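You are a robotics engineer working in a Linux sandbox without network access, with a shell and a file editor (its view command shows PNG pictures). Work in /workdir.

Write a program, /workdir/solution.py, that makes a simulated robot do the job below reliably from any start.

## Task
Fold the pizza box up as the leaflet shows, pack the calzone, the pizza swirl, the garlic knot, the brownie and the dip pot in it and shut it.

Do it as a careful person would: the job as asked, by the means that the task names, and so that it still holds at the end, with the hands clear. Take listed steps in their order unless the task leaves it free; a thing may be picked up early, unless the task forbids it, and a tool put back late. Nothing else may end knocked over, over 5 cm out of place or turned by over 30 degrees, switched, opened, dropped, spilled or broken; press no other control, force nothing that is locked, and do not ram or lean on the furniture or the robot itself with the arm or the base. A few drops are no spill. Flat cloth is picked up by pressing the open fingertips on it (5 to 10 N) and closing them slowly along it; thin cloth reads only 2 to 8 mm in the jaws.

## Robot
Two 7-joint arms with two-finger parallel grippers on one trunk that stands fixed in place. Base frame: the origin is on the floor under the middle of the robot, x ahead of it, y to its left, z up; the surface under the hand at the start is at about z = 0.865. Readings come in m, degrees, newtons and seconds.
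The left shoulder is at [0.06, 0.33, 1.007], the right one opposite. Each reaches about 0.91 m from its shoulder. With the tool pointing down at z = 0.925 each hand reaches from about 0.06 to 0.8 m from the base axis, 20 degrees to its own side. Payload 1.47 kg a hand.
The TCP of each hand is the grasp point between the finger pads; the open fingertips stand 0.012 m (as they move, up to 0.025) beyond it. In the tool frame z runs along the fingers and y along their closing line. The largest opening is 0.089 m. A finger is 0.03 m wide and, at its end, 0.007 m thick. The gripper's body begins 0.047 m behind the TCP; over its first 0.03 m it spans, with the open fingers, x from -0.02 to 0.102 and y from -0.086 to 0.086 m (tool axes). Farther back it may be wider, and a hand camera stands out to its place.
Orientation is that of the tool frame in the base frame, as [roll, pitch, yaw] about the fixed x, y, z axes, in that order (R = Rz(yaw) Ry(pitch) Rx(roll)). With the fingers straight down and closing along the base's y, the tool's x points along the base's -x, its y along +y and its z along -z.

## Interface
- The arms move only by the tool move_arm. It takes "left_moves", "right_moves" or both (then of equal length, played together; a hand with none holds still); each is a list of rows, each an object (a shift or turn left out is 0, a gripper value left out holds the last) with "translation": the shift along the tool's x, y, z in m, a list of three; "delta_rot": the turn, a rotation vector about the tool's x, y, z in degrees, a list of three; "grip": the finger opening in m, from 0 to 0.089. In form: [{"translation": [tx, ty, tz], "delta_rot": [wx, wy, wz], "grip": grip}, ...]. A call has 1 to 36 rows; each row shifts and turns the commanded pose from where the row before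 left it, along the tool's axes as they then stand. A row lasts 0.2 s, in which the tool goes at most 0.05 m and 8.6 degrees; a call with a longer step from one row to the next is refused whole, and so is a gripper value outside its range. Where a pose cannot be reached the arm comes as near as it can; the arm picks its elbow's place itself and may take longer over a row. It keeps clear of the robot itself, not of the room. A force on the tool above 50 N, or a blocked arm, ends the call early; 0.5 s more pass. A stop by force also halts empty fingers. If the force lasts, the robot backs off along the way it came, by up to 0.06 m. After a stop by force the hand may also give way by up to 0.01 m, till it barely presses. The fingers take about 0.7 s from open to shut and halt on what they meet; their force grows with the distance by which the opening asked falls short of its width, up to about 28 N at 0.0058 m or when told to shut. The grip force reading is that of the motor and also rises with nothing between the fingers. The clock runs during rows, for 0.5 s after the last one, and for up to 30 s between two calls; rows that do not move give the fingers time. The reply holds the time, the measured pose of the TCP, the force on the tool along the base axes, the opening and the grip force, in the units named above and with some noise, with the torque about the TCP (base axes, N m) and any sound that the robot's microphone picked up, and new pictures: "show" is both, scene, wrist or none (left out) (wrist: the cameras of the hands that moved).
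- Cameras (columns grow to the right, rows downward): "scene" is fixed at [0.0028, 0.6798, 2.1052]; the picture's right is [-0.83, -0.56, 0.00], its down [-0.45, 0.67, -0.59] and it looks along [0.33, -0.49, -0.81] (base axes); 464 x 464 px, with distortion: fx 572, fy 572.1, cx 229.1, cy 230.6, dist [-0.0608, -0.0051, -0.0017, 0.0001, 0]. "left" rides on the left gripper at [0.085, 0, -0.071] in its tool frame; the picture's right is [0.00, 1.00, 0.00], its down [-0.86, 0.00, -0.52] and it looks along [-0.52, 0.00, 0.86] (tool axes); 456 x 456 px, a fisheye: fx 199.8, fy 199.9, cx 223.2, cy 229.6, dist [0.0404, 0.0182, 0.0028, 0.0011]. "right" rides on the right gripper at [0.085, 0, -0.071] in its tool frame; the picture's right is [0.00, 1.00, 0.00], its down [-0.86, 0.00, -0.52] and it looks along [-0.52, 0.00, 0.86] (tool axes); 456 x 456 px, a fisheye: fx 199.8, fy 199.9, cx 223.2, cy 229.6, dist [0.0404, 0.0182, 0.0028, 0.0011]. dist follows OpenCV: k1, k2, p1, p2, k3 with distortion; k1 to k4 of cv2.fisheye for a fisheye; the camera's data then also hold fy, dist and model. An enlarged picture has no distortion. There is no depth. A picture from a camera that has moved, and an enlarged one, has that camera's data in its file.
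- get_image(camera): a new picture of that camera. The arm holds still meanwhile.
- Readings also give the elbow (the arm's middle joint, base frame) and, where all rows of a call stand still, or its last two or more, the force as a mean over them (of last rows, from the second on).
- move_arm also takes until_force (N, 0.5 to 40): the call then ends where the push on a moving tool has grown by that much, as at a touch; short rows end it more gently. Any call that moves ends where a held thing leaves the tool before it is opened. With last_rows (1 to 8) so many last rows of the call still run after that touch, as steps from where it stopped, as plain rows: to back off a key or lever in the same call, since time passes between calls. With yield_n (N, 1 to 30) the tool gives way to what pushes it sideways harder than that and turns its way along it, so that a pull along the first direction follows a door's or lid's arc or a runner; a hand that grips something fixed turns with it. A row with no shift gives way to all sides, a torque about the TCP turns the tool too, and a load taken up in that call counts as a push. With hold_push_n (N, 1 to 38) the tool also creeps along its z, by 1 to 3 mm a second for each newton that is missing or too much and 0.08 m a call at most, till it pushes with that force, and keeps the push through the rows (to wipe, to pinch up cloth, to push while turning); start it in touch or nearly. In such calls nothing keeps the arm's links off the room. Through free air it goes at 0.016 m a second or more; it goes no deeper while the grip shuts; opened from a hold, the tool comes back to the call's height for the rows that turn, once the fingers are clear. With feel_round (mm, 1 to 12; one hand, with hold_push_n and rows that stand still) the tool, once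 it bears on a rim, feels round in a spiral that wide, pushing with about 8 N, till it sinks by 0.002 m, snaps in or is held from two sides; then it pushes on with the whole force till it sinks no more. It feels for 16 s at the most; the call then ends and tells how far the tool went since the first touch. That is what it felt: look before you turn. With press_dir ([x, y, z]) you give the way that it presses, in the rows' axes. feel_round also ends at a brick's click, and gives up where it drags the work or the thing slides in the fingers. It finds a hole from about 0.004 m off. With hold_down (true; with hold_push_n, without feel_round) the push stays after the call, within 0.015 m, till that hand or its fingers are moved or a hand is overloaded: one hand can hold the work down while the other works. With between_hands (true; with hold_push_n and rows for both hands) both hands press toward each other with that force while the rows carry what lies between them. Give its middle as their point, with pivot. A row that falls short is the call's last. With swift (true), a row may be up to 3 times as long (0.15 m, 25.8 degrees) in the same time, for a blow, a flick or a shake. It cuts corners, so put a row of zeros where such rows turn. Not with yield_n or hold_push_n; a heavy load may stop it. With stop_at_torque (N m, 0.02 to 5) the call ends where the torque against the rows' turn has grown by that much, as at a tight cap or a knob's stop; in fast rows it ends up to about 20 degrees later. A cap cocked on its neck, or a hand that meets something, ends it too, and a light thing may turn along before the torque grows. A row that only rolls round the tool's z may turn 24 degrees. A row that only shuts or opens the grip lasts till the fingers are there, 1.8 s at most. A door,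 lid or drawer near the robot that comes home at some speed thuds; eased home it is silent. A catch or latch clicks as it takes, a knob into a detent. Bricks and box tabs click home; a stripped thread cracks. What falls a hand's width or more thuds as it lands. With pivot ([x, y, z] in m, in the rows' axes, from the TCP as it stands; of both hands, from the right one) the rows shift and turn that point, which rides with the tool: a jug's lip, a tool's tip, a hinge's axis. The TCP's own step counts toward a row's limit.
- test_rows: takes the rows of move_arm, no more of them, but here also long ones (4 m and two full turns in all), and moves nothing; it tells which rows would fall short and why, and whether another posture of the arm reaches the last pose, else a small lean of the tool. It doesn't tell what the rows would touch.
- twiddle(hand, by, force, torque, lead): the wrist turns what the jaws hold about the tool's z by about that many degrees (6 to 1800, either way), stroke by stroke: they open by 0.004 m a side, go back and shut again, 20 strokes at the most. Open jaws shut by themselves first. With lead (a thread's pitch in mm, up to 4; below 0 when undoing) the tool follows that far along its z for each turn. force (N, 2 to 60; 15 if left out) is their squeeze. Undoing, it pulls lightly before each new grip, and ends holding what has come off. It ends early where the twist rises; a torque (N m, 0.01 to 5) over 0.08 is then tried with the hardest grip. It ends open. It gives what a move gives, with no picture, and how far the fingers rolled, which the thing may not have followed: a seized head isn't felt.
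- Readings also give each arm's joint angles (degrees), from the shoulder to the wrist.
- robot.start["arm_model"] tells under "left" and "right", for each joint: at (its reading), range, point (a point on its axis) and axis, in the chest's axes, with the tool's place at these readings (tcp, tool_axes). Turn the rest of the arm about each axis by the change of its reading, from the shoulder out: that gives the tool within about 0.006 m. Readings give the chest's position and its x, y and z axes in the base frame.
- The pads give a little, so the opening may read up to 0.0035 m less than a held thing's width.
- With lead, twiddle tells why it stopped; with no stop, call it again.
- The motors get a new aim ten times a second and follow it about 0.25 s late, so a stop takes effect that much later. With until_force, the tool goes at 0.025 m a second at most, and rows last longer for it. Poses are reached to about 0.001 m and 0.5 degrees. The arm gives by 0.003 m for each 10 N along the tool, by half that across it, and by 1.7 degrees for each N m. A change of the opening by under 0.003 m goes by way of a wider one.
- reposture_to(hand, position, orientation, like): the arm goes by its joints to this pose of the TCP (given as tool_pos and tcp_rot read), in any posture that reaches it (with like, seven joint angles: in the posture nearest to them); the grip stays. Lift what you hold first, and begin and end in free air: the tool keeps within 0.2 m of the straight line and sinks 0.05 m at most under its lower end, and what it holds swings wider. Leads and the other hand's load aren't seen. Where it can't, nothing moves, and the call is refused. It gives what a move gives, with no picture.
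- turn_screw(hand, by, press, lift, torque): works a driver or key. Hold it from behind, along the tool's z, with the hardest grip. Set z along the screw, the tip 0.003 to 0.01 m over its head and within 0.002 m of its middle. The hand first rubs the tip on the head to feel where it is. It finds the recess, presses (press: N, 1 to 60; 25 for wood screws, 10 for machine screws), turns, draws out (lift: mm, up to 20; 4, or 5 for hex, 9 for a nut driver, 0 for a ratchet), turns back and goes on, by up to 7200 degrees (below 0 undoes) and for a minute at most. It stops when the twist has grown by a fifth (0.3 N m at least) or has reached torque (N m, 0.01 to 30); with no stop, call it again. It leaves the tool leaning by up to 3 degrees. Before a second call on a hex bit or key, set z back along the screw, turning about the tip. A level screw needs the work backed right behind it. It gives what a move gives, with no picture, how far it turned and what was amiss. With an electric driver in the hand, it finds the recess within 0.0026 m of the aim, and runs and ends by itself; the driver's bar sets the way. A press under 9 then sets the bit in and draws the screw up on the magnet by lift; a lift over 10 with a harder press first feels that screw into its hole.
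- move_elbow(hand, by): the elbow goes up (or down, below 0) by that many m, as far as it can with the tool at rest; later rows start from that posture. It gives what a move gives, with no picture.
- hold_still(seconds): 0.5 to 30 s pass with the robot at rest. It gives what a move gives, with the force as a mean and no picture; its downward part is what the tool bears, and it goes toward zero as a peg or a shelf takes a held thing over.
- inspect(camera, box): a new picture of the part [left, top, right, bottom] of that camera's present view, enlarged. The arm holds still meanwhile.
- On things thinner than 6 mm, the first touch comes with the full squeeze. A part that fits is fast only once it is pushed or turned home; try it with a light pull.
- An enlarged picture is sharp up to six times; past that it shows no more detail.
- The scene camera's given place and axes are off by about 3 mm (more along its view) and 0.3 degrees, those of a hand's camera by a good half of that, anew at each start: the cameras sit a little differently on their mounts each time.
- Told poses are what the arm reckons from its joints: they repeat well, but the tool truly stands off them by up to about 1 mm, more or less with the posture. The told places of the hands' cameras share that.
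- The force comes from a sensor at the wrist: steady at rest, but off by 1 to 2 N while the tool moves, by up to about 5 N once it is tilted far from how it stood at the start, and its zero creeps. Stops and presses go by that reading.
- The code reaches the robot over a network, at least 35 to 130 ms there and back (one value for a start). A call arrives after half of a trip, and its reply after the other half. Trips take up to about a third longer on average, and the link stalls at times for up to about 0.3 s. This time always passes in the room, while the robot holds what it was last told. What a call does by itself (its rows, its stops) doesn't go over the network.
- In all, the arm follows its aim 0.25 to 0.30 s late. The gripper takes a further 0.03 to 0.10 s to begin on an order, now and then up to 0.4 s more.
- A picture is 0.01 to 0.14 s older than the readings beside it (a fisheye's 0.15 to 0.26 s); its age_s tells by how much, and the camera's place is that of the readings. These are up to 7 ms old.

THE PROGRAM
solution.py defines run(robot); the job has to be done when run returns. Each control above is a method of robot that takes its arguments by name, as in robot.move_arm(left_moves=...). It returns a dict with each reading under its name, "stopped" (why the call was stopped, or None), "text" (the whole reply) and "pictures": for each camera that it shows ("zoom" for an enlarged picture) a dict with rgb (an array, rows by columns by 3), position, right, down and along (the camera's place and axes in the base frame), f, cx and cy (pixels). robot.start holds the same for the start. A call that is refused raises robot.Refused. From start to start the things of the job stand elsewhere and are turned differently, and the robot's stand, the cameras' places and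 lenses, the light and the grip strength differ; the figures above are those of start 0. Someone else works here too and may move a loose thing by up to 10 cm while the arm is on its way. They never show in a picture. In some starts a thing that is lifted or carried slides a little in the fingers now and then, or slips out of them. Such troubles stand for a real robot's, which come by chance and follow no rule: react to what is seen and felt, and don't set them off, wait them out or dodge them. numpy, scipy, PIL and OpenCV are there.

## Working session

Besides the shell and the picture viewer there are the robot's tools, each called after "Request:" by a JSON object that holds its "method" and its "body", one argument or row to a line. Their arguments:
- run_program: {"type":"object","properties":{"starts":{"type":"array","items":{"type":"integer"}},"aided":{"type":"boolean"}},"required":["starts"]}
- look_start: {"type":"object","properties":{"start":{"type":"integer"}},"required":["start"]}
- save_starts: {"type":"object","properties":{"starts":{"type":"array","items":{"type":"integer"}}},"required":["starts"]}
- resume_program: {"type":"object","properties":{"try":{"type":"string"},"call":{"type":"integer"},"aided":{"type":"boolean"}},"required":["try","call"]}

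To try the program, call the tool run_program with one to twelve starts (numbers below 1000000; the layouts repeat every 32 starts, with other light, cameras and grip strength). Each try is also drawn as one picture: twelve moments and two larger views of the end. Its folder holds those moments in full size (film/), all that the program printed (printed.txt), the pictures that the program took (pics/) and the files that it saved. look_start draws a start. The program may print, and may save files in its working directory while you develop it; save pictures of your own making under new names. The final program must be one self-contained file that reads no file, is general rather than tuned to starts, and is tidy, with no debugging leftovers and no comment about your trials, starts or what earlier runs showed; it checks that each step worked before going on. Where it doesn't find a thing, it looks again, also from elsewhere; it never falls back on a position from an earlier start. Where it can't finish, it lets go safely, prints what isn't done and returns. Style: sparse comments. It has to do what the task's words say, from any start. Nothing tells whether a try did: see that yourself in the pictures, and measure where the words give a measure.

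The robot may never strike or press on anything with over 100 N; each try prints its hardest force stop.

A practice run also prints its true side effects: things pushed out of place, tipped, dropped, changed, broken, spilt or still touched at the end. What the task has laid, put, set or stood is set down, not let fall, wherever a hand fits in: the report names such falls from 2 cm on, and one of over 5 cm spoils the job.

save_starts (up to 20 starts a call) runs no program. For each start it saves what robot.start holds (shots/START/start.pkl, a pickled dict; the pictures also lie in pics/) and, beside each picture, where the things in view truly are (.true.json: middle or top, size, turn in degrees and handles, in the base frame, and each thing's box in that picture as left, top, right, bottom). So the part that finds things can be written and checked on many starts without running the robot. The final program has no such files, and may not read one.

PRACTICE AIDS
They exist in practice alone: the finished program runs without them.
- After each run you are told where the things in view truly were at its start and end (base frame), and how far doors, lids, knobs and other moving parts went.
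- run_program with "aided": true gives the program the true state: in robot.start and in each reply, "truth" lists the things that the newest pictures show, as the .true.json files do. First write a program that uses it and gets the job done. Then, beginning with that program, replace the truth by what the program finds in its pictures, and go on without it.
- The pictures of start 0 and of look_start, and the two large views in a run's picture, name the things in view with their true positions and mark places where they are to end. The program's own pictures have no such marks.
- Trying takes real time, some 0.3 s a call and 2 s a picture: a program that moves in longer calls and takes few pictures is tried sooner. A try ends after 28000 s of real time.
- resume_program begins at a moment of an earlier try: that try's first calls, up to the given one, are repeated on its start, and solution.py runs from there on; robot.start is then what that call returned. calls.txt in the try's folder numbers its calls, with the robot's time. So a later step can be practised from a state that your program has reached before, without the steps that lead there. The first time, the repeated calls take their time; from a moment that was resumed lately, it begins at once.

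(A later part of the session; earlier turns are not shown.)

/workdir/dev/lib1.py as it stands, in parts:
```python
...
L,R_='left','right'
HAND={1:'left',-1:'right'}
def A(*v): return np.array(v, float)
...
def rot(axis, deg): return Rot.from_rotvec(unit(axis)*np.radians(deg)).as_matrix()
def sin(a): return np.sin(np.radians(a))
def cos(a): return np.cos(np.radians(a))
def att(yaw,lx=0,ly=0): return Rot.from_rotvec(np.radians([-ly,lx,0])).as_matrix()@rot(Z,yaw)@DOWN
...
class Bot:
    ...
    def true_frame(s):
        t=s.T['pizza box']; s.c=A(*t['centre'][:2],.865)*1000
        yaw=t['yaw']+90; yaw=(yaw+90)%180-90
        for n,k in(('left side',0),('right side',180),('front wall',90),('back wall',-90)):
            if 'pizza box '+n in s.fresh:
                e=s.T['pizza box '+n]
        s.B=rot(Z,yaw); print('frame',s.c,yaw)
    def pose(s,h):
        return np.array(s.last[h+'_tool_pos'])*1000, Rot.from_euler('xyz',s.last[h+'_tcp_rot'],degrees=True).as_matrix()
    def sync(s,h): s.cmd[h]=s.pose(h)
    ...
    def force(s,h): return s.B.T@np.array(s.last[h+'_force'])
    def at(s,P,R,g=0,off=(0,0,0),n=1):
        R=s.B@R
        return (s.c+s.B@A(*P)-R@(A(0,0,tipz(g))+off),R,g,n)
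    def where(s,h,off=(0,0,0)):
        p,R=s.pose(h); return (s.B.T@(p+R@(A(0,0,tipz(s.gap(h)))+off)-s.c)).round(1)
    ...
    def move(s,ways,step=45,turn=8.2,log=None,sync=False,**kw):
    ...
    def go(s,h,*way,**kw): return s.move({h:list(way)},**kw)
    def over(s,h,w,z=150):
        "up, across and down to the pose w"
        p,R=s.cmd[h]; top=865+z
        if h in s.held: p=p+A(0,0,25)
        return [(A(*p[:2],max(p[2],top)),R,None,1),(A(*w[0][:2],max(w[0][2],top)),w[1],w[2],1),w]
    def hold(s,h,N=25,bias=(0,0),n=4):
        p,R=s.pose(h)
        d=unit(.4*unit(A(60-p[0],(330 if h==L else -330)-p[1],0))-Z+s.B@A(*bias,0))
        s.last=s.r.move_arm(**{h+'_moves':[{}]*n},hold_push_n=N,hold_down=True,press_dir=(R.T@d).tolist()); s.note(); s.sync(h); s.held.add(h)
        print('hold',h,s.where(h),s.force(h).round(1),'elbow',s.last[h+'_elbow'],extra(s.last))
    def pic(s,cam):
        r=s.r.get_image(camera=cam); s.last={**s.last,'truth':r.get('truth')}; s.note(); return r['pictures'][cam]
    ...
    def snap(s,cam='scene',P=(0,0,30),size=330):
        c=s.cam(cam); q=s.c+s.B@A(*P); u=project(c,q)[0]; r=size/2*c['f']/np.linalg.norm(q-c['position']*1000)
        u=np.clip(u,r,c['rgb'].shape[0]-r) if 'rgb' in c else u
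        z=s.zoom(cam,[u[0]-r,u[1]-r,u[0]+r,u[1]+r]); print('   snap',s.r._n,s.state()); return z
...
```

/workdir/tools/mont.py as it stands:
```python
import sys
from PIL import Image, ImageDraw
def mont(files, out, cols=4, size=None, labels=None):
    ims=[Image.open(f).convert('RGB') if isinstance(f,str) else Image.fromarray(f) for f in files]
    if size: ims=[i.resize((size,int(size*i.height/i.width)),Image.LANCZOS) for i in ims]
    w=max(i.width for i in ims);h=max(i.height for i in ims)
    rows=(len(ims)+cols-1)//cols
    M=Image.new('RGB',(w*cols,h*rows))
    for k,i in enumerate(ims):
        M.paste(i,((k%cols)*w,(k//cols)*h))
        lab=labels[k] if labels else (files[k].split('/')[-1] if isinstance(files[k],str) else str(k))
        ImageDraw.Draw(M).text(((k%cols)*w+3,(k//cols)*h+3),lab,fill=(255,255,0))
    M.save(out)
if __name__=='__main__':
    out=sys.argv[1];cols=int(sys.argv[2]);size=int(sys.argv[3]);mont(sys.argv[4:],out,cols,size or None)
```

Request:
{"method": "run_program", "body": {
  "starts": [0]
}}

```text
start 0: the program ran to its end; ended at 35 s after 57 calls; force stops 0; side effects: none; picture: runs/018_start0/film.png
truly, at the start (base frame, m): pizza box middle [0.454, -0.167, 0.866], turned -86.0 degrees; calzone middle [0.4, 0.377, 0.888], turned 11.0 degrees; pizza box inside top [0.456, -0.167, 0.868], turned -86.0 degrees; pizza swirl middle [0.459, 0.229, 0.886], turned -79.0 degrees; garlic knot middle [0.377, 0.221, 0.888], turned -79.0 degrees; brownie middle [0.368, 0.299, 0.887], turned -79.0 degrees; dip pot middle [0.45, 0.308, 0.888], turned -79.0 degrees; serving board middle [0.408, 0.303, 0.871], turned -83.0 degrees; pizza box left side middle [0.446, -0.056, 0.866], turned to 0.0 degrees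 (shut 90.0, open 0.0); pizza box left front ear middle [0.329, -0.065, 0.866], turned to -0.0 degrees (shut 90.0, open 0.0); pizza box front wall middle [0.339, -0.175, 0.866], turned to -0.0 degrees (shut 90.0, open 0.0); pizza box wall top middle [0.311, -0.177, 0.866], turned to -0.0 degrees (shut 90.0, open 0.0); pizza box inner wall middle [0.285, -0.179, 0.866], turned to -0.0 degrees (shut 90.0, open 0.0); pizza box left back ear middle [0.561, -0.048, 0.866], turned to 0.0 degrees (shut 90.0, open 0.0); pizza box back wall middle [0.57, -0.159, 0.866], turned to -0.0 degrees (shut 90.0, open 0.0); slice of bread middle [0.645, 0.24, 0.893], turned -80.0 degrees
truly, at the end (base frame, m): pizza box middle [0.454, -0.167, 0.866], turned -86.0 degrees; calzone middle [0.4, 0.377, 0.888], turned 11.0 degrees; pizza box inside top [0.456, -0.167, 0.868], turned -86.0 degrees; pizza swirl middle [0.459, 0.229, 0.886], turned -79.0 degrees; garlic knot middle [0.377, 0.221, 0.888], turned -79.0 degrees; brownie middle [0.368, 0.299, 0.887], turned -79.0 degrees; dip pot middle [0.45, 0.308, 0.888], turned -79.0 degrees; pizza box right back ear middle [0.577, -0.269, 0.866], turned to 0.0 degrees (shut 90.0, open 0.0); pizza box right side middle [0.462, -0.277, 0.866], turned to 0.0 degrees (shut 90.0, open 0.0); pizza box left side middle [0.446, -0.056, 0.866], turned to 0.0 degrees (shut 90.0, open 0.0); pizza box right lid wing middle [0.69, -0.251, 0.866], turned to 0.0 degrees (shut 90.0, open 0.0); pizza box back wall middle [0.57, -0.159, 0.866], turned to -0.0 degrees (shut 90.0, open 0.0); pizza box left front ear middle [0.329, -0.065, 0.866], turned to -0.0 degrees (shut 90.0, open 0.0); pizza box front wall middle [0.339, -0.175, 0.866], turned to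 -0.0 degrees (shut 90.0, open 0.0); pizza box right front ear middle [0.345, -0.285, 0.866], turned to -0.0 degrees (shut 90.0, open 0.0); pizza box left back ear middle [0.561, -0.048, 0.866], turned to 0.0 degrees (shut 90.0, open 0.0)
truly, parts that move: pizza box left side turns from 90 (shut) to 0 (open) degrees: 0 at the start, 0 to 0 on the way, 0 at the end; pizza box left front ear turns from 90 (shut) to 0 (open) degrees: -0 at the start, -0 to -0 on the way, -0 at the end; pizza box front wall turns from 90 (shut) to 0 (open) degrees: -0 at the start, -0 to -0 on the way, -0 at the end; pizza box wall top turns from 90 (shut) to 0 (open) degrees: -0 at the start, -0 to -0 on the way, -0 at the end; pizza box inner wall turns from 90 (shut) to 0 (open) degrees: -0 at the start, -0 to -0 on the way, -0 at the end; pizza box left back ear turns from 90 (shut) to 0 (open) degrees: 0 at the start, 0 to 0 on the way, 0 at the end; pizza box back wall turns from 90 (shut) to 0 (open) degrees: -0 at the start, -0 to -0 on the way, -0 at the end; pizza box right side turns from 90 (shut) to 0 (open) degrees: 0 at the start, 0 to 0 on the way, 0 at the end
(450, -170) L holds 270 -15 22 [0.134, 0.2521, 1.285]
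  side 0 0 ok
  side 0 15 ok
  side 80 0 ok
  side -80 0 ok
  front 0 0 ok
  front 0 15 ok
  front -30 15 ok
(450, -170) L holds 180 -15 22 [0.144, 0.2582, 1.284]
  side 0 0 ok
  side 0 15 ok
  side 80 0 ok
  side -80 0 ok
  front 0 0 ok
  front 0 15 ok
  front -30 15 ok
(450, -170) R holds 0 -20 [0.0479, -0.322, 1.304]
  side 0 15 ok
  side -60 15 ok
  front 0 25 ok
  front 30 25 ok
(450, -170) R holds 0 0 [0.057, -0.314, 1.3039]
  side 0 15 ('the arm would meet the other a', 30, array([ -0., -10.,  20.]))
  side -60 15 ok
  front 0 25 ok
  front 30 25 ok
(540, -300) L holds 270 -15 22 [0.234, 0.166, 1.184]
  side 0 0 ok
  side 0 15 ok
  side 80 0 ok
  side -80 0 ok
  front 0 0 ok
  front 0 15 ok
  front -30 15 ok
(540, -300) L holds 180 -15 22 [0.2549, 0.1811, 1.1748]
  side 0 0 ok
  side 0 15 ok
  side 80 0 ok
  side -80 0 ok
  front 0 0 ok
  front 0 15 ok
  front -30 15 ok
(540, -300) R holds 0 -20 [0.139, -0.344, 1.2941]
  side 0 15 ('the arm is stretched', 27, array([-0.,  5., 20.]))
  side -60 15 ok
  front 0 25 ok
  front 30 25 ok
(540, -300) R holds 0 0 [0.13, -0.331, 1.2961]
  side 0 15 ('the arm is stretched', 27, array([-0.,  5., 20.]))
  side -60 15 ('the arm would meet the other a', 29, array([-60.,  -5.,  20.]))
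  front 0 25 ok
  front 30 25 ok
```

```bash
cd /workdir
cat > dev/steps.py <<'E'
def holder(b,s,x,z=13,n=1): return b.at((x,28*s,z),att(235,-15,22) if s>0 else att(-270,0,-18),0,n=n)
def hold_at(b,s,x,N=28,bias=(0,0)):
    h=HAND[s]; b.go(h,*b.over(h,holder(b,s,x,24),70),holder(b,s,x,13,3)); b.hold(h,N,bias)
def fold_side(b,s,x,top=168):
    h=HAND[s]; off=(-15.2,0,0); lx=-10*(s>0); R=att(270*s,lx,0)
    P=lambda y,z,n=1,R=R: b.at((x,s*y,z),R,0,off,n)
    b.go(h,*b.over(h,P(141,20),100),P(141,6,3))
    b.go(h,P(141,-10),until_force=3,step=2); z=b.where(h,off)[2]; print('table',z)
    b.go(h,P(125,z,8),log='push')
    b.go(h,*[P(86.5+38.5*cos(a),z+38.5*sin(a),2) for a in range(6,61,6)],log='lift')
    arc=lambda a,r:(86.5+r*cos(a)+1.5*sin(a),1.5+r*sin(a)-1.5*cos(a))
    R2=att(270*s,lx,12*s)
    b.go(h,P(100,31,2),P(92,31,2),P(*arc(100,33),2),*[P(*arc(a,35),2,R2) for a in list(range(110,top,10))+[top]],log='over')
    b.go(h,*[P(*arc(a,38),1,R2) for a in range(top,80,-15)],P(100,38,2),P(100,70),log='back')
def fold_ear(b,s,e):
    "e: -1 front, +1 back"
    h=HAND[s]; R=att(270*s,-10*(s>0),8*s)
    P=lambda u,v,z=14,n=2: b.at((e*(88.2+u),s*(86.5-v),z),R,0,n=n)
    b.go(h,*b.over(h,P(35,-52),70))
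    b.go(h,P(35,-20),P(33,5),P(25,30),P(10,45),P(-15,45),P(-25,30,n=3),log='ear')
    b.go(h,P(-20,45),P(25,45,n=3),P(25,45,70),log='ear back')
def roll_front(b):
    h=L; g=50; R=att(270,-10,22)
    back=lambda x,z,n=1,R=R,s=20: b.at((x,5,z),R,g,(0,g/2+13.3,-s),n)
    b.go(h,*b.over(h,back(-205,30),130),back(-200,1.5,3),log='front')
    b.go(h,back(-187,1.5,6),log='push')
    for aa in ((4,8,12,16),(22,28,34,40,46),(54,62,70)):
        b.go(h,*[back(-91.6-95.5*cos(a),1.5+95.5*sin(a),2) for a in aa],log=aa[-1])
    R=att(270,0,22)
    b.go(h,back(-110,97,2),back(-95,98,3,R),log='90'); b.snap(R_,P=(-80,0,40),size=260)
    for x,z,g in((-92,84,50),(-80,82,50),(-68,74,50),(-60,63,46),(-56,52,42),(-56,42,38),(-59,33,35),(-65,26,29),(-73,22,21),(-82,22,11),(-88,22,0)):
        b.go(h,b.at((x,12,z),R,g,(15.2,g/2,0),4),log=(x,z,g))
    b.snap(R_,P=(-80,0,40),size=260)
E
cat > dev/e2.py <<'E'
def run(robot):
    b=Bot(robot)
    b.move({L:b.over(L,b.at((0,170,120),att(270),0),200),R_:b.over(R_,holder(b,-1,0,120),200)})
    hold_at(b,-1,0,28,(0,.15)); fold_side(b,1,0)
    b.move({L:b.over(L,holder(b,1,0,100),100),R_:b.over(R_,b.at((0,-160,100),att(-270),0),100)})
    b.true_frame()
    hold_at(b,1,0,28,(0,-.15)); fold_side(b,-1,0)
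    b.true_frame()
    fold_ear(b,-1,1); fold_ear(b,-1,-1); b.snap()
    b.move({L:b.over(L,b.at((120,140,100),att(270),0),100),R_:b.over(R_,holder(b,-1,20,100),100)})
    b.true_frame()
    hold_at(b,-1,20,15); fold_ear(b,1,1); fold_ear(b,1,-1)
    hold_at(b,-1,50,20);  b.snap(R_)
    b.true_frame()
    roll_front(b)
    b.go(L,b.at((-88,12,22),att(270,0,22),40,(15.2,0,0),5),b.at((-88,60,120),att(270,0,22),40,(15.2,0,0),5),log='open'); b.snap(R_,P=(-80,0,40),size=260)
E
./mk dev/lib1.py dev/steps.py dev/e2.py; python3 -c "import solution"
```

```text
(no output)
```

Request:
{"method": "run_program", "body": {
  "starts": [0],
  "aided": true
}}

```text
start 0: the program crashed; ended at 95 s after 41 calls; force stops 1, the hardest at 50 N; side effects: pizza is still touched; picture: runs/019_start0/film.png
truly, at the start (base frame, m): pizza box middle [0.454, -0.167, 0.866], turned -86.0 degrees; calzone middle [0.4, 0.377, 0.888], turned 11.0 degrees; pizza box inside top [0.456, -0.167, 0.868], turned -86.0 degrees; pizza swirl middle [0.459, 0.229, 0.886], turned -79.0 degrees; garlic knot middle [0.377, 0.221, 0.888], turned -79.0 degrees; brownie middle [0.368, 0.299, 0.887], turned -79.0 degrees; dip pot middle [0.45, 0.308, 0.888], turned -79.0 degrees; serving board middle [0.408, 0.303, 0.871], turned -83.0 degrees; pizza box left side middle [0.446, -0.056, 0.866], turned to 0.0 degrees (shut 90.0, open 0.0); pizza box left front ear middle [0.329, -0.065, 0.866], turned to -0.0 degrees (shut 90.0, open 0.0); pizza box front wall middle [0.339, -0.175, 0.866], turned to -0.0 degrees (shut 90.0, open 0.0); pizza box wall top middle [0.311, -0.177, 0.866], turned to -0.0 degrees (shut 90.0, open 0.0); pizza box inner wall middle [0.285, -0.179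, 0.866], turned to -0.0 degrees (shut 90.0, open 0.0); pizza box left back ear middle [0.561, -0.048, 0.866], turned to 0.0 degrees (shut 90.0, open 0.0); pizza box back wall middle [0.57, -0.159, 0.866], turned to -0.0 degrees (shut 90.0, open 0.0); slice of bread middle [0.645, 0.24, 0.893], turned -80.0 degrees
truly, at the end (base frame, m): pizza box middle [0.42, -0.228, 0.866], turned -77.0 degrees; calzone middle [0.4, 0.377, 0.888], turned 11.0 degrees; pizza box inside top [0.421, -0.228, 0.868], turned -77.0 degrees; pizza swirl middle [0.459, 0.229, 0.886], turned -79.0 degrees; garlic knot middle [0.377, 0.221, 0.888], turned -79.0 degrees; brownie middle [0.368, 0.299, 0.887], turned -79.0 degrees; dip pot middle [0.45, 0.308, 0.888], turned -79.0 degrees; pizza box back wall middle [0.533, -0.202, 0.866], turned to 0.1 degrees (shut 90.0, open 0.0); pizza box left back ear middle [0.51, -0.13, 0.894], turned to 37.6 degrees (shut 90.0, open 0.0); pizza box right back ear middle [0.528, -0.275, 0.898], turned to 76.1 degrees (shut 90.0, open 0.0); pizza box left front ear middle [0.284, -0.157, 0.888], turned to -15.6 degrees (shut 90.0, open 0.0); pizza box left side middle [0.399, -0.138, 0.89], turned to 76.8 degrees (shut 90.0, open 0.0); pizza box right side middle [0.441, -0.32, 0.889], turned to 70.5 degrees (shut 90.0, open 0.0); pizza box lid middle [0.64, -0.178, 0.866], turned to -0.1 degrees (shut 90.0, open 0.0); pizza box front wall middle [0.307, -0.254, 0.867], turned to 0.0 degrees (shut 90.0, open 0.0); pizza box wall top middle [0.28, -0.26, 0.867], turned to 0.0 degrees (shut 90.0, open 0.0)
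truly, parts that move: pizza box left side turns from 90 (shut) to 0 (open) degrees: 0 at the start, 0 to 147.6 on the way, 76.8 at the end; pizza box left front ear turns from 90 (shut) to 0 (open) degrees: -0 at the start, -28.2 to -0 on the way, -15.6 at the end; pizza box front wall turns from 90 (shut) to 0 (open) degrees: -0 at the start, -0 to 0.5 on the way, 0 at the end; pizza box wall top turns from 90 (shut) to 0 (open) degrees: -0 at the start, -0 to -0 on the way, 0 at the end; pizza box inner wall turns from 90 (shut) to 0 (open) degrees: -0 at the start, -0 to -0 on the way, -0 at the end; pizza box left back ear turns from 90 (shut) to 0 (open) degrees: 0 at the start, -28.2 to 50.3 on the way, 37.6 at the end; pizza box back wall turns from 90 (shut) to 0 (open) degrees: -0 at the start, -0 to 0.2 on the way, 0.1 at the end; pizza box right side turns from 90 (shut) to 0 (open) degrees: 0 at the start, 0 to 145.9 on the way, 70.5 at the end
r r at[ 64.6 -56.5  14.6] err[ 1.4 -0.1  0.6] F[ 0.3  0.8 -0.2] g0.0 gf22.5 oF[ 0.  5. 28.] Ls76 Rs70 LF-16 LB-16 RB150 box0,0,0 y4 t0
#24 t62 ear back r at[113.8 -42.2  70.2] err[ 0.6 -0.8  0.2] F[-0.1 -0.1 -0.5] g0.0 gf22.6 oF[ 1.  5. 28.] Ls76 Rs70 LF-16 LB-16 RB76 box0,0,0 y4 t0
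#26 t67 ear r at[-62.3 -57.4  14.5] err[ 0.9 -1.   0.5] F[-0.6  0.7  0. ] g0.0 gf22.8 oF[ 0.  5. 28.] Ls76 Rs71 LF-16 RF154 LB-16 box0,0,0 y4 t0
#27 t69 ear back r at[-112.9  -42.3   70.8] err[ 0.2 -0.9  0.8] F[ 0.1 -0.  -0.3] g0.0 gf22.3 oF[ 0.  5. 28.] Ls76 Rs70 LF-16 RF78 LB-16 box0,0,0 y4 t0
   snap 28 Ls76 Rs70 LF-16 RF78 LB-16 box0,0,0 y4 t0
frame [ 451. -164.  865.] 4.0
hold right [ 18.1 -29.7   6.5] [-2.5  1.5 17. ] elbow [0.096, -0.321, 1.3019] 
   !! 34 stopped in row 10 (right hand): the force on the tool passed its limit at 50 N (the readings are from after the stop); the commanded pose is now the measured one
#34 t80 ear l at[103.2  49.9  14.5] err[0. 0. 0.] F[-0.2 -0.8  0.1] g0.0 gf20.0 oF[0. 0. 1.] Ls82 Rs70 RF78 LB50 RB76 box-21,-29,0 y6 t0
#35 t83 ear back l at[114.6  42.6  69.1] err[ 1.4  1.1 -0.9] F[0.1 0.1 0.1] g0.0 gf19.6 oF[-0.  0.  0.] Ls77 Rs70 RF78 LB38 RB76 box-41,-46,1 y10 t0
#37 t88 ear l at[-61.9  57.9  12.6] err[ 1.2  1.3 -1.4] F[-0.2  0.   0. ] g0.0 gf19.8 oF[-0.  0. -0.] Ls77 Rs70 LF-16 RF78 LB38 RB76 box-35,-61,0 y12 t0
#38 t90 ear back l at[-113.9   41.6   70. ] err[-0.6  0.2 -0. ] F[0.  0.1 0.1] g0.0 gf19.3 oF[-0. -0. -0.] Ls77 Rs70 LF-16 RF78 LB38 RB76 box-35,-62,0 y13 t0
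hold right [ 48.4 -28.8   6.5] [ 1.   1.8 17.7] elbow [0.1231, -0.32, 1.2982] 
Traceback (most recent call last):
  File "solution.py", line 168, in run
    hold_at(b,-1,50,20);  b.snap(R_)
                          ~~~~~~^^^^
  File "solution.py", line 96, in snap
    z=s.zoom(cam,[u[0]-r,u[1]-r,u[0]+r,u[1]+r]); print('   snap',s.r._n,s.state()); return z
  File "solution.py", line 92, in zoom
    r=s.r.inspect(camera=cam,box=[int(v) for v in box]); s.last={**s.last,'truth':r.get('truth')}; s.note(); return r['pictures']['zoom']
Refused: 509 is not a number from 0 to 456
```

```bash
cd /workdir; ./last 34 200
```

```text
runs/019_start0
frame [ 454. -167.  865.] 4.0
hold right [ -2.2 -28.    6.6] [-3.2 -2.1 25.6] elbow [0.077, -0.322, 1.304] 
table 0.4
#8 t18 push l at[  0.6 148.9   0.9] err[0.7 8.3 0.5] F[-3.9 16.3  5.4] g0.0 gf22.7 oF[-2. -4. 30.] box1,-0,0 y4 t0
#9 t23 lift l at[  2.3 127.7  39.7] err[2.3 6.6 5.9] F[-3.6 15.3 12.8] g0.0 gf21.9 oF[-2. -6. 29.] Ls55 box2,-1,0 y3 t0
#10 t28 over l at[ 0.5 72.1 16.9] err[0.1 4.7 9.8] F[-6.9 16.1 16.4] g0.0 gf21.9 oF[-1. -6. 29.] Ls148 LF-28 LB-28 box2,-1,0 y3 t0
#11 t30 back l at[ -0.7 115.7  69.5] err[-0.8  0.6 -0.6] F[-0.2  0.3 -0.2] g0.0 gf19.5 oF[-2. -5. 29.] Ls77 LF-16 LB-16 box2,-1,0 y3 t0
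frame [ 453. -167.  865.] 3.0
hold left [-1.7 29.2  5.8] [ 1.2  2.  19.1] elbow [0.1539, 0.2412, 1.275] 
table -0.1
#18 t43 push r at[   1.3 -148.4    0.2] err[ 1.2 -8.1  0.3] F[  0.8 -15.1   0.2] g0.0 gf21.8 oF[ 1.  4. 28.] Ls76 LF-16 LB-16 box0,1,-0 y4 t0
#19 t47 lift r at[   2.1 -128.7   38.5] err[ 2.  -7.6  5.2] F[ -2.  -12.9   9. ] g0.0 gf22.2 oF[ 1.  5. 28.] Ls76 Rs53 LF-16 LB-16 box0,2,-0 y4 t0
#20 t52 over r at[  1.9 -71.6  17.3] err[ 1.8 -4.3 10.2] F[-8.9 -9.3 18.4] g0.0 gf21.9 oF[ 1.  5. 28.] Ls76 Rs146 LF-16 RF-24 LB-16 RB-24 box1,2,-0 y4 t0
#21 t54 back r at[   0.6 -115.8   69.8] err[ 0.6 -0.7 -0.2] F[ 0.   0.4 -0.2] g0.0 gf22.5 oF[ 0.  5. 28.] Ls76 Rs76 LF-16 RF-11 LB-16 RB-11 box1,2,-0 y4 t0
frame [ 454. -165.  865.] 4.0
#23 t60 ear r at[ 64.6 -56.5  14.6] err[ 1.4 -0.1  0.6] F[ 0.3  0.8 -0.2] g0.0 gf22.5 oF[ 0.  5. 28.] Ls76 Rs70 LF-16 LB-16 RB150 box0,0,0 y4 t0
#24 t62 ear back r at[113.8 -42.2  70.2] err[ 0.6 -0.8  0.2] F[-0.1 -0.1 -0.5] g0.0 gf22.6 oF[ 1.  5. 28.] Ls76 Rs70 LF-16 LB-16 RB76 box0,0,0 y4 t0
#26 t67 ear r at[-62.3 -57.4  14.5] err[ 0.9 -1.   0.5] F[-0.6  0.7  0. ] g0.0 gf22.8 oF[ 0.  5. 28.] Ls76 Rs71 LF-16 RF154 LB-16 box0,0,0 y4 t0
#27 t69 ear back r at[-112.9  -42.3   70.8] err[ 0.2 -0.9  0.8] F[ 0.1 -0.  -0.3] g0.0 gf22.3 oF[ 0.  5. 28.] Ls76 Rs70 LF-16 RF78 LB-16 box0,0,0 y4 t0
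   snap 28 Ls76 Rs70 LF-16 RF78 LB-16 box0,0,0 y4 t0
frame [ 451. -164.  865.] 4.0
hold right [ 18.1 -29.7   6.5] [-2.5  1.5 17. ] elbow [0.096, -0.321, 1.3019] 
   !! 34 stopped in row 10 (right hand): the force on the tool passed its limit at 50 N (the readings are from after the stop); the commanded pose is now the measured one
#34 t80 ear l at[103.2  49.9  14.5] err[0. 0. 0.] F[-0.2 -0.8  0.1] g0.0 gf20.0 oF[0. 0. 1.] Ls82 Rs70 RF78 LB50 RB76 box-21,-29,0 y6 t0
#35 t83 ear back l at[114.6  42.6  69.1] err[ 1.4  1.1 -0.9] F[0.1 0.1 0.1] g0.0 gf19.6 oF[-0.  0.  0.] Ls77 Rs70 RF78 LB38 RB76 box-41,-46,1 y10 t0
#37 t88 ear l at[-61.9  57.9  12.6] err[ 1.2  1.3 -1.4] F[-0.2  0.   0. ] g0.0 gf19.8 oF[-0.  0. -0.] Ls77 Rs70 LF-16 RF78 LB38 RB76 box-35,-61,0 y12 t0
#38 t90 ear back l at[-113.9   41.6   70. ] err[-0.6  0.2 -0. ] F[0.  0.1 0.1] g0.0 gf19.3 oF[-0. -0. -0.] Ls77 Rs70 LF-16 RF78 LB38 RB76 box-35,-62,0 y13 t0
hold right [ 48.4 -28.8   6.5] [ 1.   1.8 17.7] elbow [0.1231, -0.32, 1.2982] 
Traceback (most recent call last):
  File "solution.py", line 168, in run
```

```bash
cd /workdir; sed -n 28,36p runs/019_start0/calls.txt | cut -c1-250; python3 - <<'E'
s=open('dev/lib1.py').read()
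s=s.replace("u=np.clip(u,r,c['rgb'].shape[0]-r) if 'rgb' in c else u","r=min(r,227); u=np.clip(u,r,455-r)")
open('dev/lib1.py','w').write(s)
E
cat > dev/e3.py <<'E'
def run(robot):
    b=Bot(robot,(A(451,-164,865),rot(Z,4)))
    s=e=1;h=L; R=att(270*s,-10*(s>0),8*s)
    P=lambda u,v,z=14,n=2: b.at((e*(88.2+u),s*(86.5-v),z),R,0,n=n)
    for uv in((35,-20),(33,5),(29,18),(25,30),(17,38),(10,45),(0,45),(-15,45)):
        b.go(h,P(*uv),log=uv); print(b.where(R_),b.last['right_elbow'],b.last['right_joint angles'])
        if uv in((25,30),(10,45)): b.snap(size=500,P=(0,0,150)); b.pic(R_)
        if b.last['stopped']: break
E
./mk dev/lib1.py dev/steps.py dev/e3.py; python3 -c "import solution"
```

```text
28 70.4 s move_arm
29 72.8 s move_arm
30 74.8 s move_arm
31 76.2 s move_arm
32 77.9 s move_arm
33 80.4 s move_arm
34 82.6 s move_arm
35 85.0 s move_arm
36 88.2 s move_arm
```

Request:
{"method": "resume_program", "body": {
  "try": "019_start0",
  "call": 33,
  "aided": true
}}

```text
start 0: the program ran to its end; ended at 91 s after 13 calls; force stops 1, the hardest at 50 N; side effects: pizza is still touched; pizza left back ear is still touched; picture: runs/020_start0/film.png
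truly, at the start (base frame, m): pizza box middle [0.454, -0.167, 0.866], turned -86.0 degrees; calzone middle [0.4, 0.377, 0.888], turned 11.0 degrees; pizza box inside top [0.456, -0.167, 0.868], turned -86.0 degrees; pizza swirl middle [0.459, 0.229, 0.886], turned -79.0 degrees; garlic knot middle [0.377, 0.221, 0.888], turned -79.0 degrees; brownie middle [0.368, 0.299, 0.887], turned -79.0 degrees; dip pot middle [0.45, 0.308, 0.888], turned -79.0 degrees; serving board middle [0.408, 0.303, 0.871], turned -83.0 degrees; pizza box left side middle [0.446, -0.056, 0.866], turned to 0.0 degrees (shut 90.0, open 0.0); pizza box left front ear middle [0.329, -0.065, 0.866], turned to -0.0 degrees (shut 90.0, open 0.0); pizza box front wall middle [0.339, -0.175, 0.866], turned to -0.0 degrees (shut 90.0, open 0.0); pizza box wall top middle [0.311, -0.177, 0.866], turned to -0.0 degrees (shut 90.0, open 0.0); pizza box inner wall middle [0.285, -0.179, 0.866], turned to -0.0 degrees (shut 90.0, open 0.0); pizza box left back ear middle [0.561, -0.048, 0.866], turned to 0.0 degrees (shut 90.0, open 0.0); pizza box back wall middle [0.57, -0.159, 0.866], turned to -0.0 degrees (shut 90.0, open 0.0); slice of bread middle [0.645, 0.24, 0.893], turned -80.0 degrees
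truly, at the end (base frame, m): pizza box middle [0.407, -0.207, 0.867], turned -81.0 degrees; calzone middle [0.4, 0.377, 0.888], turned 11.0 degrees; pizza box inside top [0.408, -0.207, 0.868], turned -81.0 degrees; pizza swirl middle [0.459, 0.229, 0.886], turned -79.0 degrees; garlic knot middle [0.377, 0.221, 0.888], turned -79.0 degrees; brownie middle [0.368, 0.299, 0.887], turned -79.0 degrees; dip pot middle [0.45, 0.308, 0.888], turned -79.0 degrees; pizza box left back ear middle [0.499, -0.121, 0.894], turned to 51.4 degrees (shut 90.0, open 0.0); pizza box back wall middle [0.521, -0.188, 0.866], turned to -0.0 degrees (shut 90.0, open 0.0); pizza box right back ear middle [0.511, -0.261, 0.898], turned to 76.1 degrees (shut 90.0, open 0.0); pizza box right side middle [0.422, -0.301, 0.889], turned to 70.5 degrees (shut 90.0, open 0.0); pizza box left lid wing middle [0.616, -0.07, 0.867], turned to 0.2 degrees (shut 90.0, open 0.0); pizza box left side middle [0.392, -0.118, 0.89], turned to 80.4 degrees (shut 90.0, open 0.0); pizza box lid middle [0.63, -0.17, 0.866], turned to 0.0 degrees (shut 90.0, open 0.0); pizza box right front ear middle [0.324, -0.289, 0.899], turned to 77.6 degrees (shut 90.0, open 0.0); pizza box front wall middle [0.292, -0.226, 0.867], turned to 0.3 degrees (shut 90.0, open 0.0)
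truly, parts that move: pizza box left side turns from 90 (shut) to 0 (open) degrees: 0 at the start, 0 to 147.6 on the way, 80.4 at the end; pizza box left front ear turns from 90 (shut) to 0 (open) degrees: -0 at the start, -28.2 to -0 on the way, -15.7 at the end; pizza box front wall turns from 90 (shut) to 0 (open) degrees: -0 at the start, -0 to 0.5 on the way, 0.3 at the end; pizza box wall top turns from 90 (shut) to 0 (open) degrees: -0 at the start, -0 to -0 on the way, -0 at the end; pizza box inner wall turns from 90 (shut) to 0 (open) degrees: -0 at the start, -0 to -0 on the way, -0 at the end; pizza box left back ear turns from 90 (shut) to 0 (open) degrees: 0 at the start, -28.2 to 52.7 on the way, 51.4 at the end; pizza box back wall turns from 90 (shut) to 0 (open) degrees: -0 at the start, -0 to 0.2 on the way, -0 at the end; pizza box right side turns from 90 (shut) to 0 (open) degrees: 0 at the start, 0 to 145.9 on the way, 70.5 at the end
#2 t81 (35, -20) l at[124.  108.4  13.6] err[ 0.8  1.8 -0.4] F[-0.3  0.1 -0.1] g0.0 gf19.6 oF[ 0. -0.  0.] Ls77 Rs70 RF78 LB38 RB76 box-21,-30,0 y6 t0
[ 16.6 -34.6   7.1] [0.0939, -0.322, 1.303] [1.7, -3.4, 8.0, 134.8, 23.9, 48.9, 80.2]
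#3 t82 (33, 5) l at[122.1  83.1  13.9] err[ 0.8  1.4 -0.1] F[ 0.   0.1 -0.1] g0.0 gf19.6 oF[ 0. -0. -0.] Ls77 Rs70 RF78 LB38 RB76 box-21,-30,0 y6 t0
[ 16.6 -34.5   7.1] [0.0939, -0.322, 1.303] [1.7, -3.4, 8.1, 134.8, 23.9, 48.9, 80.2]
#4 t83 (29, 18) l at[118.3  69.4  13.9] err[ 1.   0.8 -0.1] F[0.  0.1 0. ] g0.0 gf19.6 oF[0. 0. 0.] Ls77 Rs70 RF78 LB38 RB76 box-21,-30,0 y6 t0
[ 16.6 -34.5   7.1] [0.0939, -0.322, 1.303] [1.7, -3.4, 8.1, 134.8, 23.9, 48.9, 80.2]
#5 t84 (25, 30) l at[114.5  58.   13.6] err[ 1.2  1.4 -0.4] F[-0.2 -0.1  0.1] g0.0 gf19.7 oF[-0.  0.  0.] Ls77 Rs70 RF78 LB38 RB76 box-21,-30,0 y6 t0
[ 16.6 -34.5   7.1] [0.0939, -0.322, 1.303] [1.7, -3.4, 8.1, 134.8, 23.9, 48.9, 80.2]
   snap 7 Ls77 Rs70 RF78 LB38 RB76 box-21,-30,0 y6 t0
#9 t86 (17, 38) l at[106.7  49.7  13.8] err[ 1.4  1.  -0.2] F[0.1 0.3 0.1] g0.0 gf19.2 oF[-0. -0. -0.] Ls77 Rs70 RF78 LB47 RB76 box-22,-31,1 y6 t0
[ 16.6 -34.5   7.1] [0.0939, -0.322, 1.303] [1.7, -3.4, 8.0, 134.8, 23.9, 48.9, 80.2]
#10 t88 (10, 45) l at[99.5 42.6 13.5] err[ 1.2  1.  -0.5] F[ 0.9 -0.1  1.9] g0.0 gf19.7 oF[-0.  0. -0.] Ls77 Rs70 RF78 LB52 RB76 box-27,-36,0 y7 t0
[ 16.6 -34.5   7.1] [0.0939, -0.322, 1.303] [1.7, -3.4, 8.0, 134.8, 23.9, 48.9, 80.2]
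   snap 11 Ls77 Rs70 RF78 LB52 RB76 box-27,-36,0 y7 t0
#13 t89 (0, 45) l at[89.3 43.4 13. ] err[ 1.   1.7 -1. ] F[ 0.7 -0.1  2.5] g0.0 gf19.5 oF[-0.  0. -0.] Ls79 Rs70 RF78 LB53 RB76 box-35,-37,0 y8 t0
[ 16.6 -34.5   7.2] [0.0939, -0.322, 1.303] [1.7, -3.4, 8.0, 134.8, 23.9, 48.9, 80.2]
#14 t91 (-15, 45) l at[74.5 42.7 13.6] err[ 1.3  1.2 -0.4] F[0.3 0.4 0.1] g0.0 gf19.2 oF[-0. -0.  0.] Ls80 Rs70 RF78 LB51 RB76 box-47,-40,1 y9 t0
[ 16.6 -34.5   7.1] [0.0939, -0.322, 1.303] [1.7, -3.4, 8.0, 134.8, 23.9, 48.9, 80.2]
```

Request:
{"method": "resume_program", "body": {
  "try": "019_start0",
  "call": 32,
  "aided": true
}}

```text
start 0: the program ran to its end; ended at 87 s after 13 calls; force stops 0; side effects: pizza is still touched; pizza left back ear is still touched; picture: runs/021_start0/film.png
truly, at the start (base frame, m): pizza box middle [0.454, -0.167, 0.866], turned -86.0 degrees; calzone middle [0.4, 0.377, 0.888], turned 11.0 degrees; pizza box inside top [0.456, -0.167, 0.868], turned -86.0 degrees; pizza swirl middle [0.459, 0.229, 0.886], turned -79.0 degrees; garlic knot middle [0.377, 0.221, 0.888], turned -79.0 degrees; brownie middle [0.368, 0.299, 0.887], turned -79.0 degrees; dip pot middle [0.45, 0.308, 0.888], turned -79.0 degrees; serving board middle [0.408, 0.303, 0.871], turned -83.0 degrees; pizza box left side middle [0.446, -0.056, 0.866], turned to 0.0 degrees (shut 90.0, open 0.0); pizza box left front ear middle [0.329, -0.065, 0.866], turned to -0.0 degrees (shut 90.0, open 0.0); pizza box front wall middle [0.339, -0.175, 0.866], turned to -0.0 degrees (shut 90.0, open 0.0); pizza box wall top middle [0.311, -0.177, 0.866], turned to -0.0 degrees (shut 90.0, open 0.0); pizza box inner wall middle [0.285, -0.179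, 0.866], turned to -0.0 degrees (shut 90.0, open 0.0); pizza box left back ear middle [0.561, -0.048, 0.866], turned to 0.0 degrees (shut 90.0, open 0.0); pizza box back wall middle [0.57, -0.159, 0.866], turned to -0.0 degrees (shut 90.0, open 0.0); slice of bread middle [0.645, 0.24, 0.893], turned -80.0 degrees
truly, at the end (base frame, m): pizza box middle [0.434, -0.19, 0.866], turned -84.0 degrees; calzone middle [0.4, 0.377, 0.888], turned 11.0 degrees; pizza box inside top [0.435, -0.19, 0.868], turned -84.0 degrees; pizza swirl middle [0.459, 0.229, 0.886], turned -79.0 degrees; garlic knot middle [0.377, 0.221, 0.888], turned -79.0 degrees; brownie middle [0.368, 0.299, 0.887], turned -79.0 degrees; dip pot middle [0.45, 0.308, 0.888], turned -79.0 degrees; pizza box left back ear middle [0.499, -0.113, 0.895], turned to 122.5 degrees (shut 90.0, open 0.0); pizza box back wall middle [0.549, -0.177, 0.866], turned to 0.1 degrees (shut 90.0, open 0.0); pizza box right back ear middle [0.535, -0.249, 0.898], turned to 76.3 degrees (shut 90.0, open 0.0); pizza box right side middle [0.444, -0.284, 0.889], turned to 70.5 degrees (shut 90.0, open 0.0); pizza box left side middle [0.423, -0.099, 0.89], turned to 76.7 degrees (shut 90.0, open 0.0); pizza box right front ear middle [0.347, -0.268, 0.899], turned to 77.8 degrees (shut 90.0, open 0.0); pizza box left lid wing middle [0.65, -0.065, 0.867], turned to 0.1 degrees (shut 90.0, open 0.0); pizza box front wall middle [0.319, -0.203, 0.867], turned to 0.3 degrees (shut 90.0, open 0.0); pizza box lid middle [0.659, -0.165, 0.867], turned to -0.1 degrees (shut 90.0, open 0.0)
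truly, parts that move: pizza box left side turns from 90 (shut) to 0 (open) degrees: 0 at the start, 0 to 147.6 on the way, 76.7 at the end; pizza box left front ear turns from 90 (shut) to 0 (open) degrees: -0 at the start, -28.2 to -0 on the way, -15.7 at the end; pizza box front wall turns from 90 (shut) to 0 (open) degrees: -0 at the start, -0 to 0.6 on the way, 0.3 at the end; pizza box wall top turns from 90 (shut) to 0 (open) degrees: -0 at the start, -0 to -0 on the way, -0 at the end; pizza box inner wall turns from 90 (shut) to 0 (open) degrees: -0 at the start, -0 to -0 on the way, -0 at the end; pizza box left back ear turns from 90 (shut) to 0 (open) degrees: 0 at the start, -28.2 to 122.7 on the way, 122.5 at the end; pizza box back wall turns from 90 (shut) to 0 (open) degrees: -0 at the start, -2.4 to 0.2 on the way, 0.1 at the end; pizza box right side turns from 90 (shut) to 0 (open) degrees: 0 at the start, 0 to 145.9 on the way, 70.5 at the end
#2 t79 (35, -20) l at[124.  107.4  13.8] err[ 0.6  0.9 -0.2] F[0.3 0.7 0.1] g0.0 gf20.3 oF[-2.  2. 16.] Ls78 Rs70 RF78 RB76 box0,0,0 y4 t0
[ 18.  -29.7   6.7] [0.0959, -0.321, 1.302] [1.9, -3.1, 8.3, 134.8, 24.7, 48.3, 79.6]
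#3 t80 (33, 5) l at[122.2  82.4  14. ] err[ 0.9  0.8 -0. ] F[ 0.3  1.6 -0.4] g0.0 gf19.6 oF[-2.  1. 17.] Ls89 Rs70 RF78 LB36 RB76 box0,0,0 y4 t0
[ 18.1 -29.7   6.7] [0.0959, -0.321, 1.302] [1.9, -3.1, 8.3, 134.8, 24.7, 48.3, 79.6]
#4 t81 (29, 18) l at[120.8  73.3  14.1] err[3.4 4.7 0.1] F[3.1 6.7 0.3] g0.0 gf19.6 oF[-2.  0. 17.] Ls93 Rs70 RF78 LB49 RB76 box1,-1,0 y4 t0
[ 18.2 -30.6   6.7] [0.0952, -0.3211, 1.3019] [1.9, -3.2, 8.2, 134.8, 24.7, 48.3, 79.7]
#5 t82 (25, 30) l at[123.2  67.2  14.2] err[ 9.8 10.5  0.2] F[ 7.2 12.3  0.3] g0.0 gf19.4 oF[-4. -6. 18.] Ls93 Rs70 RF78 LB49 RB76 box2,-4,1 y2 t0
[ 18.2 -34.    6.5] [0.0949, -0.322, 1.302] [1.8, -3.2, 8.0, 134.8, 24.2, 48.4, 80.0]
   snap 7 Ls93 Rs70 RF78 LB49 RB76 box2,-4,1 y2 t0
#9 t83 (17, 38) l at[121.3  64.4  14.8] err[15.8 15.7  0.8] F[13.8 16.   1.7] g0.0 gf19.6 oF[-8. -9. 21.] Ls94 Rs70 RF78 LB49 RB76 bw-2 lid2 box-0,-6,1 y2 t0
[ 16.9 -35.9   7.1] [0.0942, -0.322, 1.303] [1.7, -3.4, 7.9, 134.8, 23.8, 48.9, 80.3]
#10 t84 (10, 45) l at[114.5  56.7  15.2] err[16.  15.   1.2] F[13.6 16.4  2.1] g0.0 gf19.7 oF[-7. -9. 20.] Ls94 Rs70 RF78 LB50 RB76 bw-2 lid2 box-7,-15,1 y3 t0
[ 17.2 -36.1   7.4] [0.0942, -0.322, 1.303] [1.7, -3.4, 7.9, 134.8, 23.7, 48.8, 80.3]
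   snap 11 Ls94 Rs70 RF78 LB50 RB76 bw-2 lid2 box-7,-15,1 y3 t0
#13 t86 (0, 45) l at[99.7 50.3 13.7] err[11.3  8.7 -0.3] F[12.6  8.7 -0.7] g0.0 gf19.4 oF[-8. -7. 20.] Ls92 Rs70 RF78 LB56 RB76 box-18,-25,0 y5 t0
[ 16.6 -33.8   6.6] [0.0951, -0.322, 1.3022] [1.8, -3.3, 8.0, 134.8, 24.0, 48.9, 80.2]
#14 t87 (-15, 45) l at[74.  41.  14.8] err[ 0.6 -0.5  0.8] F[ 0.4 -0.   1.8] g0.0 gf19.2 oF[-6. -4. 18.] Ls77 Rs70 RF78 LB123 RB76 box-19,-25,0 y6 t0
[ 16.5 -32.9   6.3] [0.0951, -0.3209, 1.302] [1.8, -3.3, 8.1, 134.8, 24.2, 48.7, 80.0]
```

```bash
cd /workdir; d=$(ls -d runs/* | tail -1); ls $d/pics; python3 tools/mont.py view/a.png 2 550 $(ls $d/pics/*.png | tail -4)
```

```text
050_scene.json
050_scene.png
051_zoom.json
051_zoom.png
052_right.json
052_right.png
055_zoom.json
055_zoom.png
056_right.json
056_right.png
```

View /workdir/view/a.png

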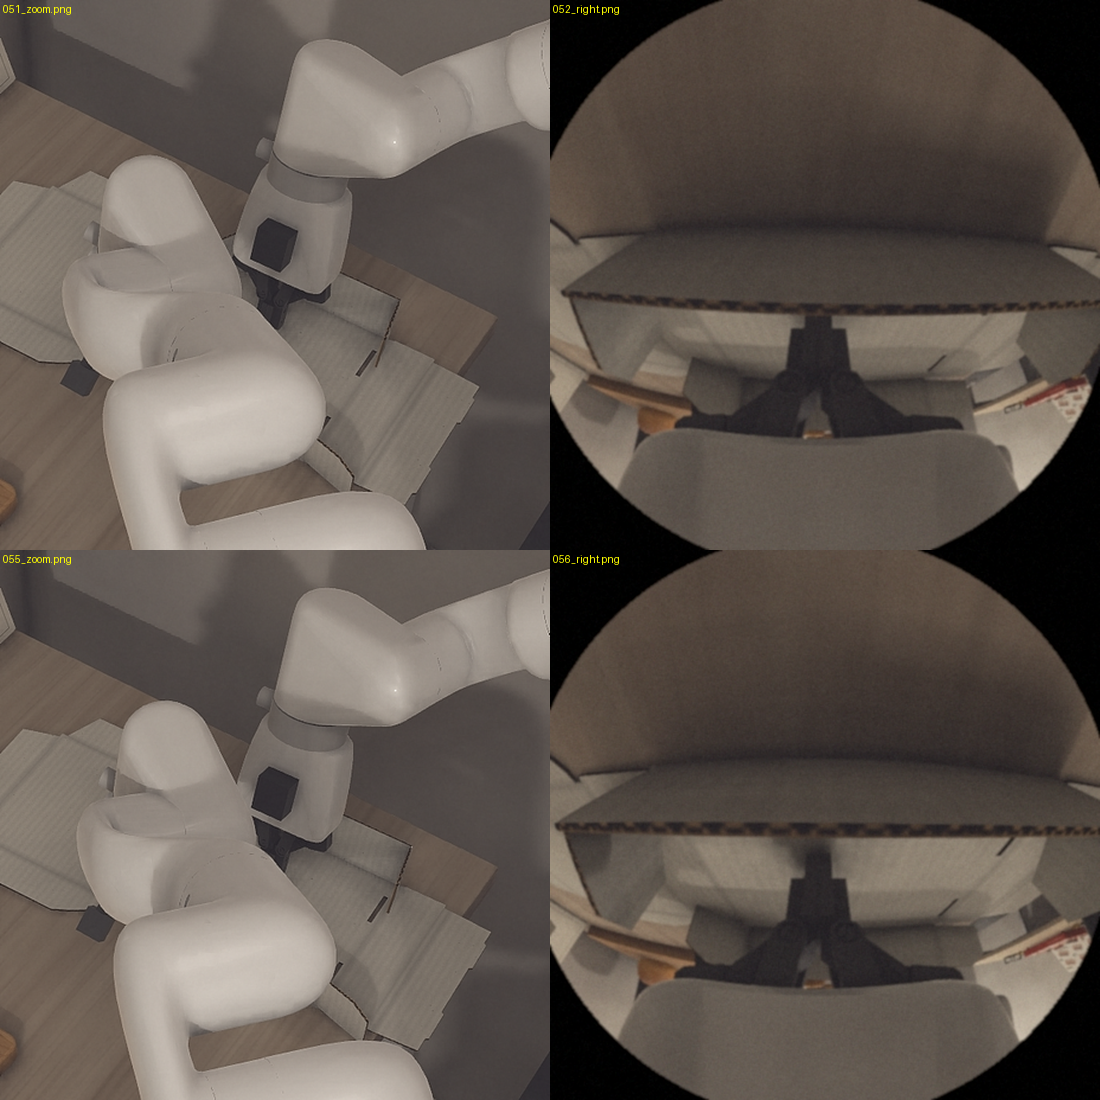

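```bash
cd /workdir; python3 - <<'E'
s=open('dev/steps.py').read()
a=s.index('def fold_ear'); z=s.index('def roll_front')
s=s[:a]+'''def fold_ear(b,s,e):
    "e: -1 front, +1 back"
    h=HAND[s]; lx=-10*(s>0); R=att(270*s,lx,20*s); R2=att(270*s,lx,5*s)
    P=lambda u,v,R=R,z=15,n=2: b.at((e*(88.2+u),s*(86.5-v),z),R,0,n=n)
    b.go(h,*b.over(h,P(51,-52),70))
    b.go(h,P(51,-20),P(51,0),P(45,16),P(34,27),log='ear')
    b.go(h,P(18,35),P(0,42,R2),P(-18,44,R2,11),P(-27,31,R2,11,3),log='ear')
    b.go(h,P(-20,45,R2),P(25,45,R2,n=3),P(25,45,R2,70),log='ear back')
'''+s[z:]
open('dev/steps.py','w').write(s)
E
cat > dev/e3.py <<'E'
def run(robot):
    b=Bot(robot,(A(451,-164,865),rot(Z,4)))
    b.go(L,b.at((139,138,15),att(270,-10,20),0,n=3))
    fold_ear(b,1,1); fold_ear(b,1,-1)
    b.held.add(R_)
    hold_at(b,-1,50,20);  b.pic(R_)
    b.true_frame()
    roll_front(b)
    b.go(L,b.at((-88,12,22),att(270,0,22),40,(15.2,0,0),5),b.at((-88,60,120),att(270,0,22),40,(15.2,0,0),5),log='open'); b.snap(size=260)
E
sed -i 's/b.snap(R_,P=(-80,0,40),size=260)/b.snap(P=(-80,0,40),size=260)/' dev/steps.py
./mk dev/lib1.py dev/steps.py dev/e3.py; python3 -c "import solution"
```

```text
(no output)
```

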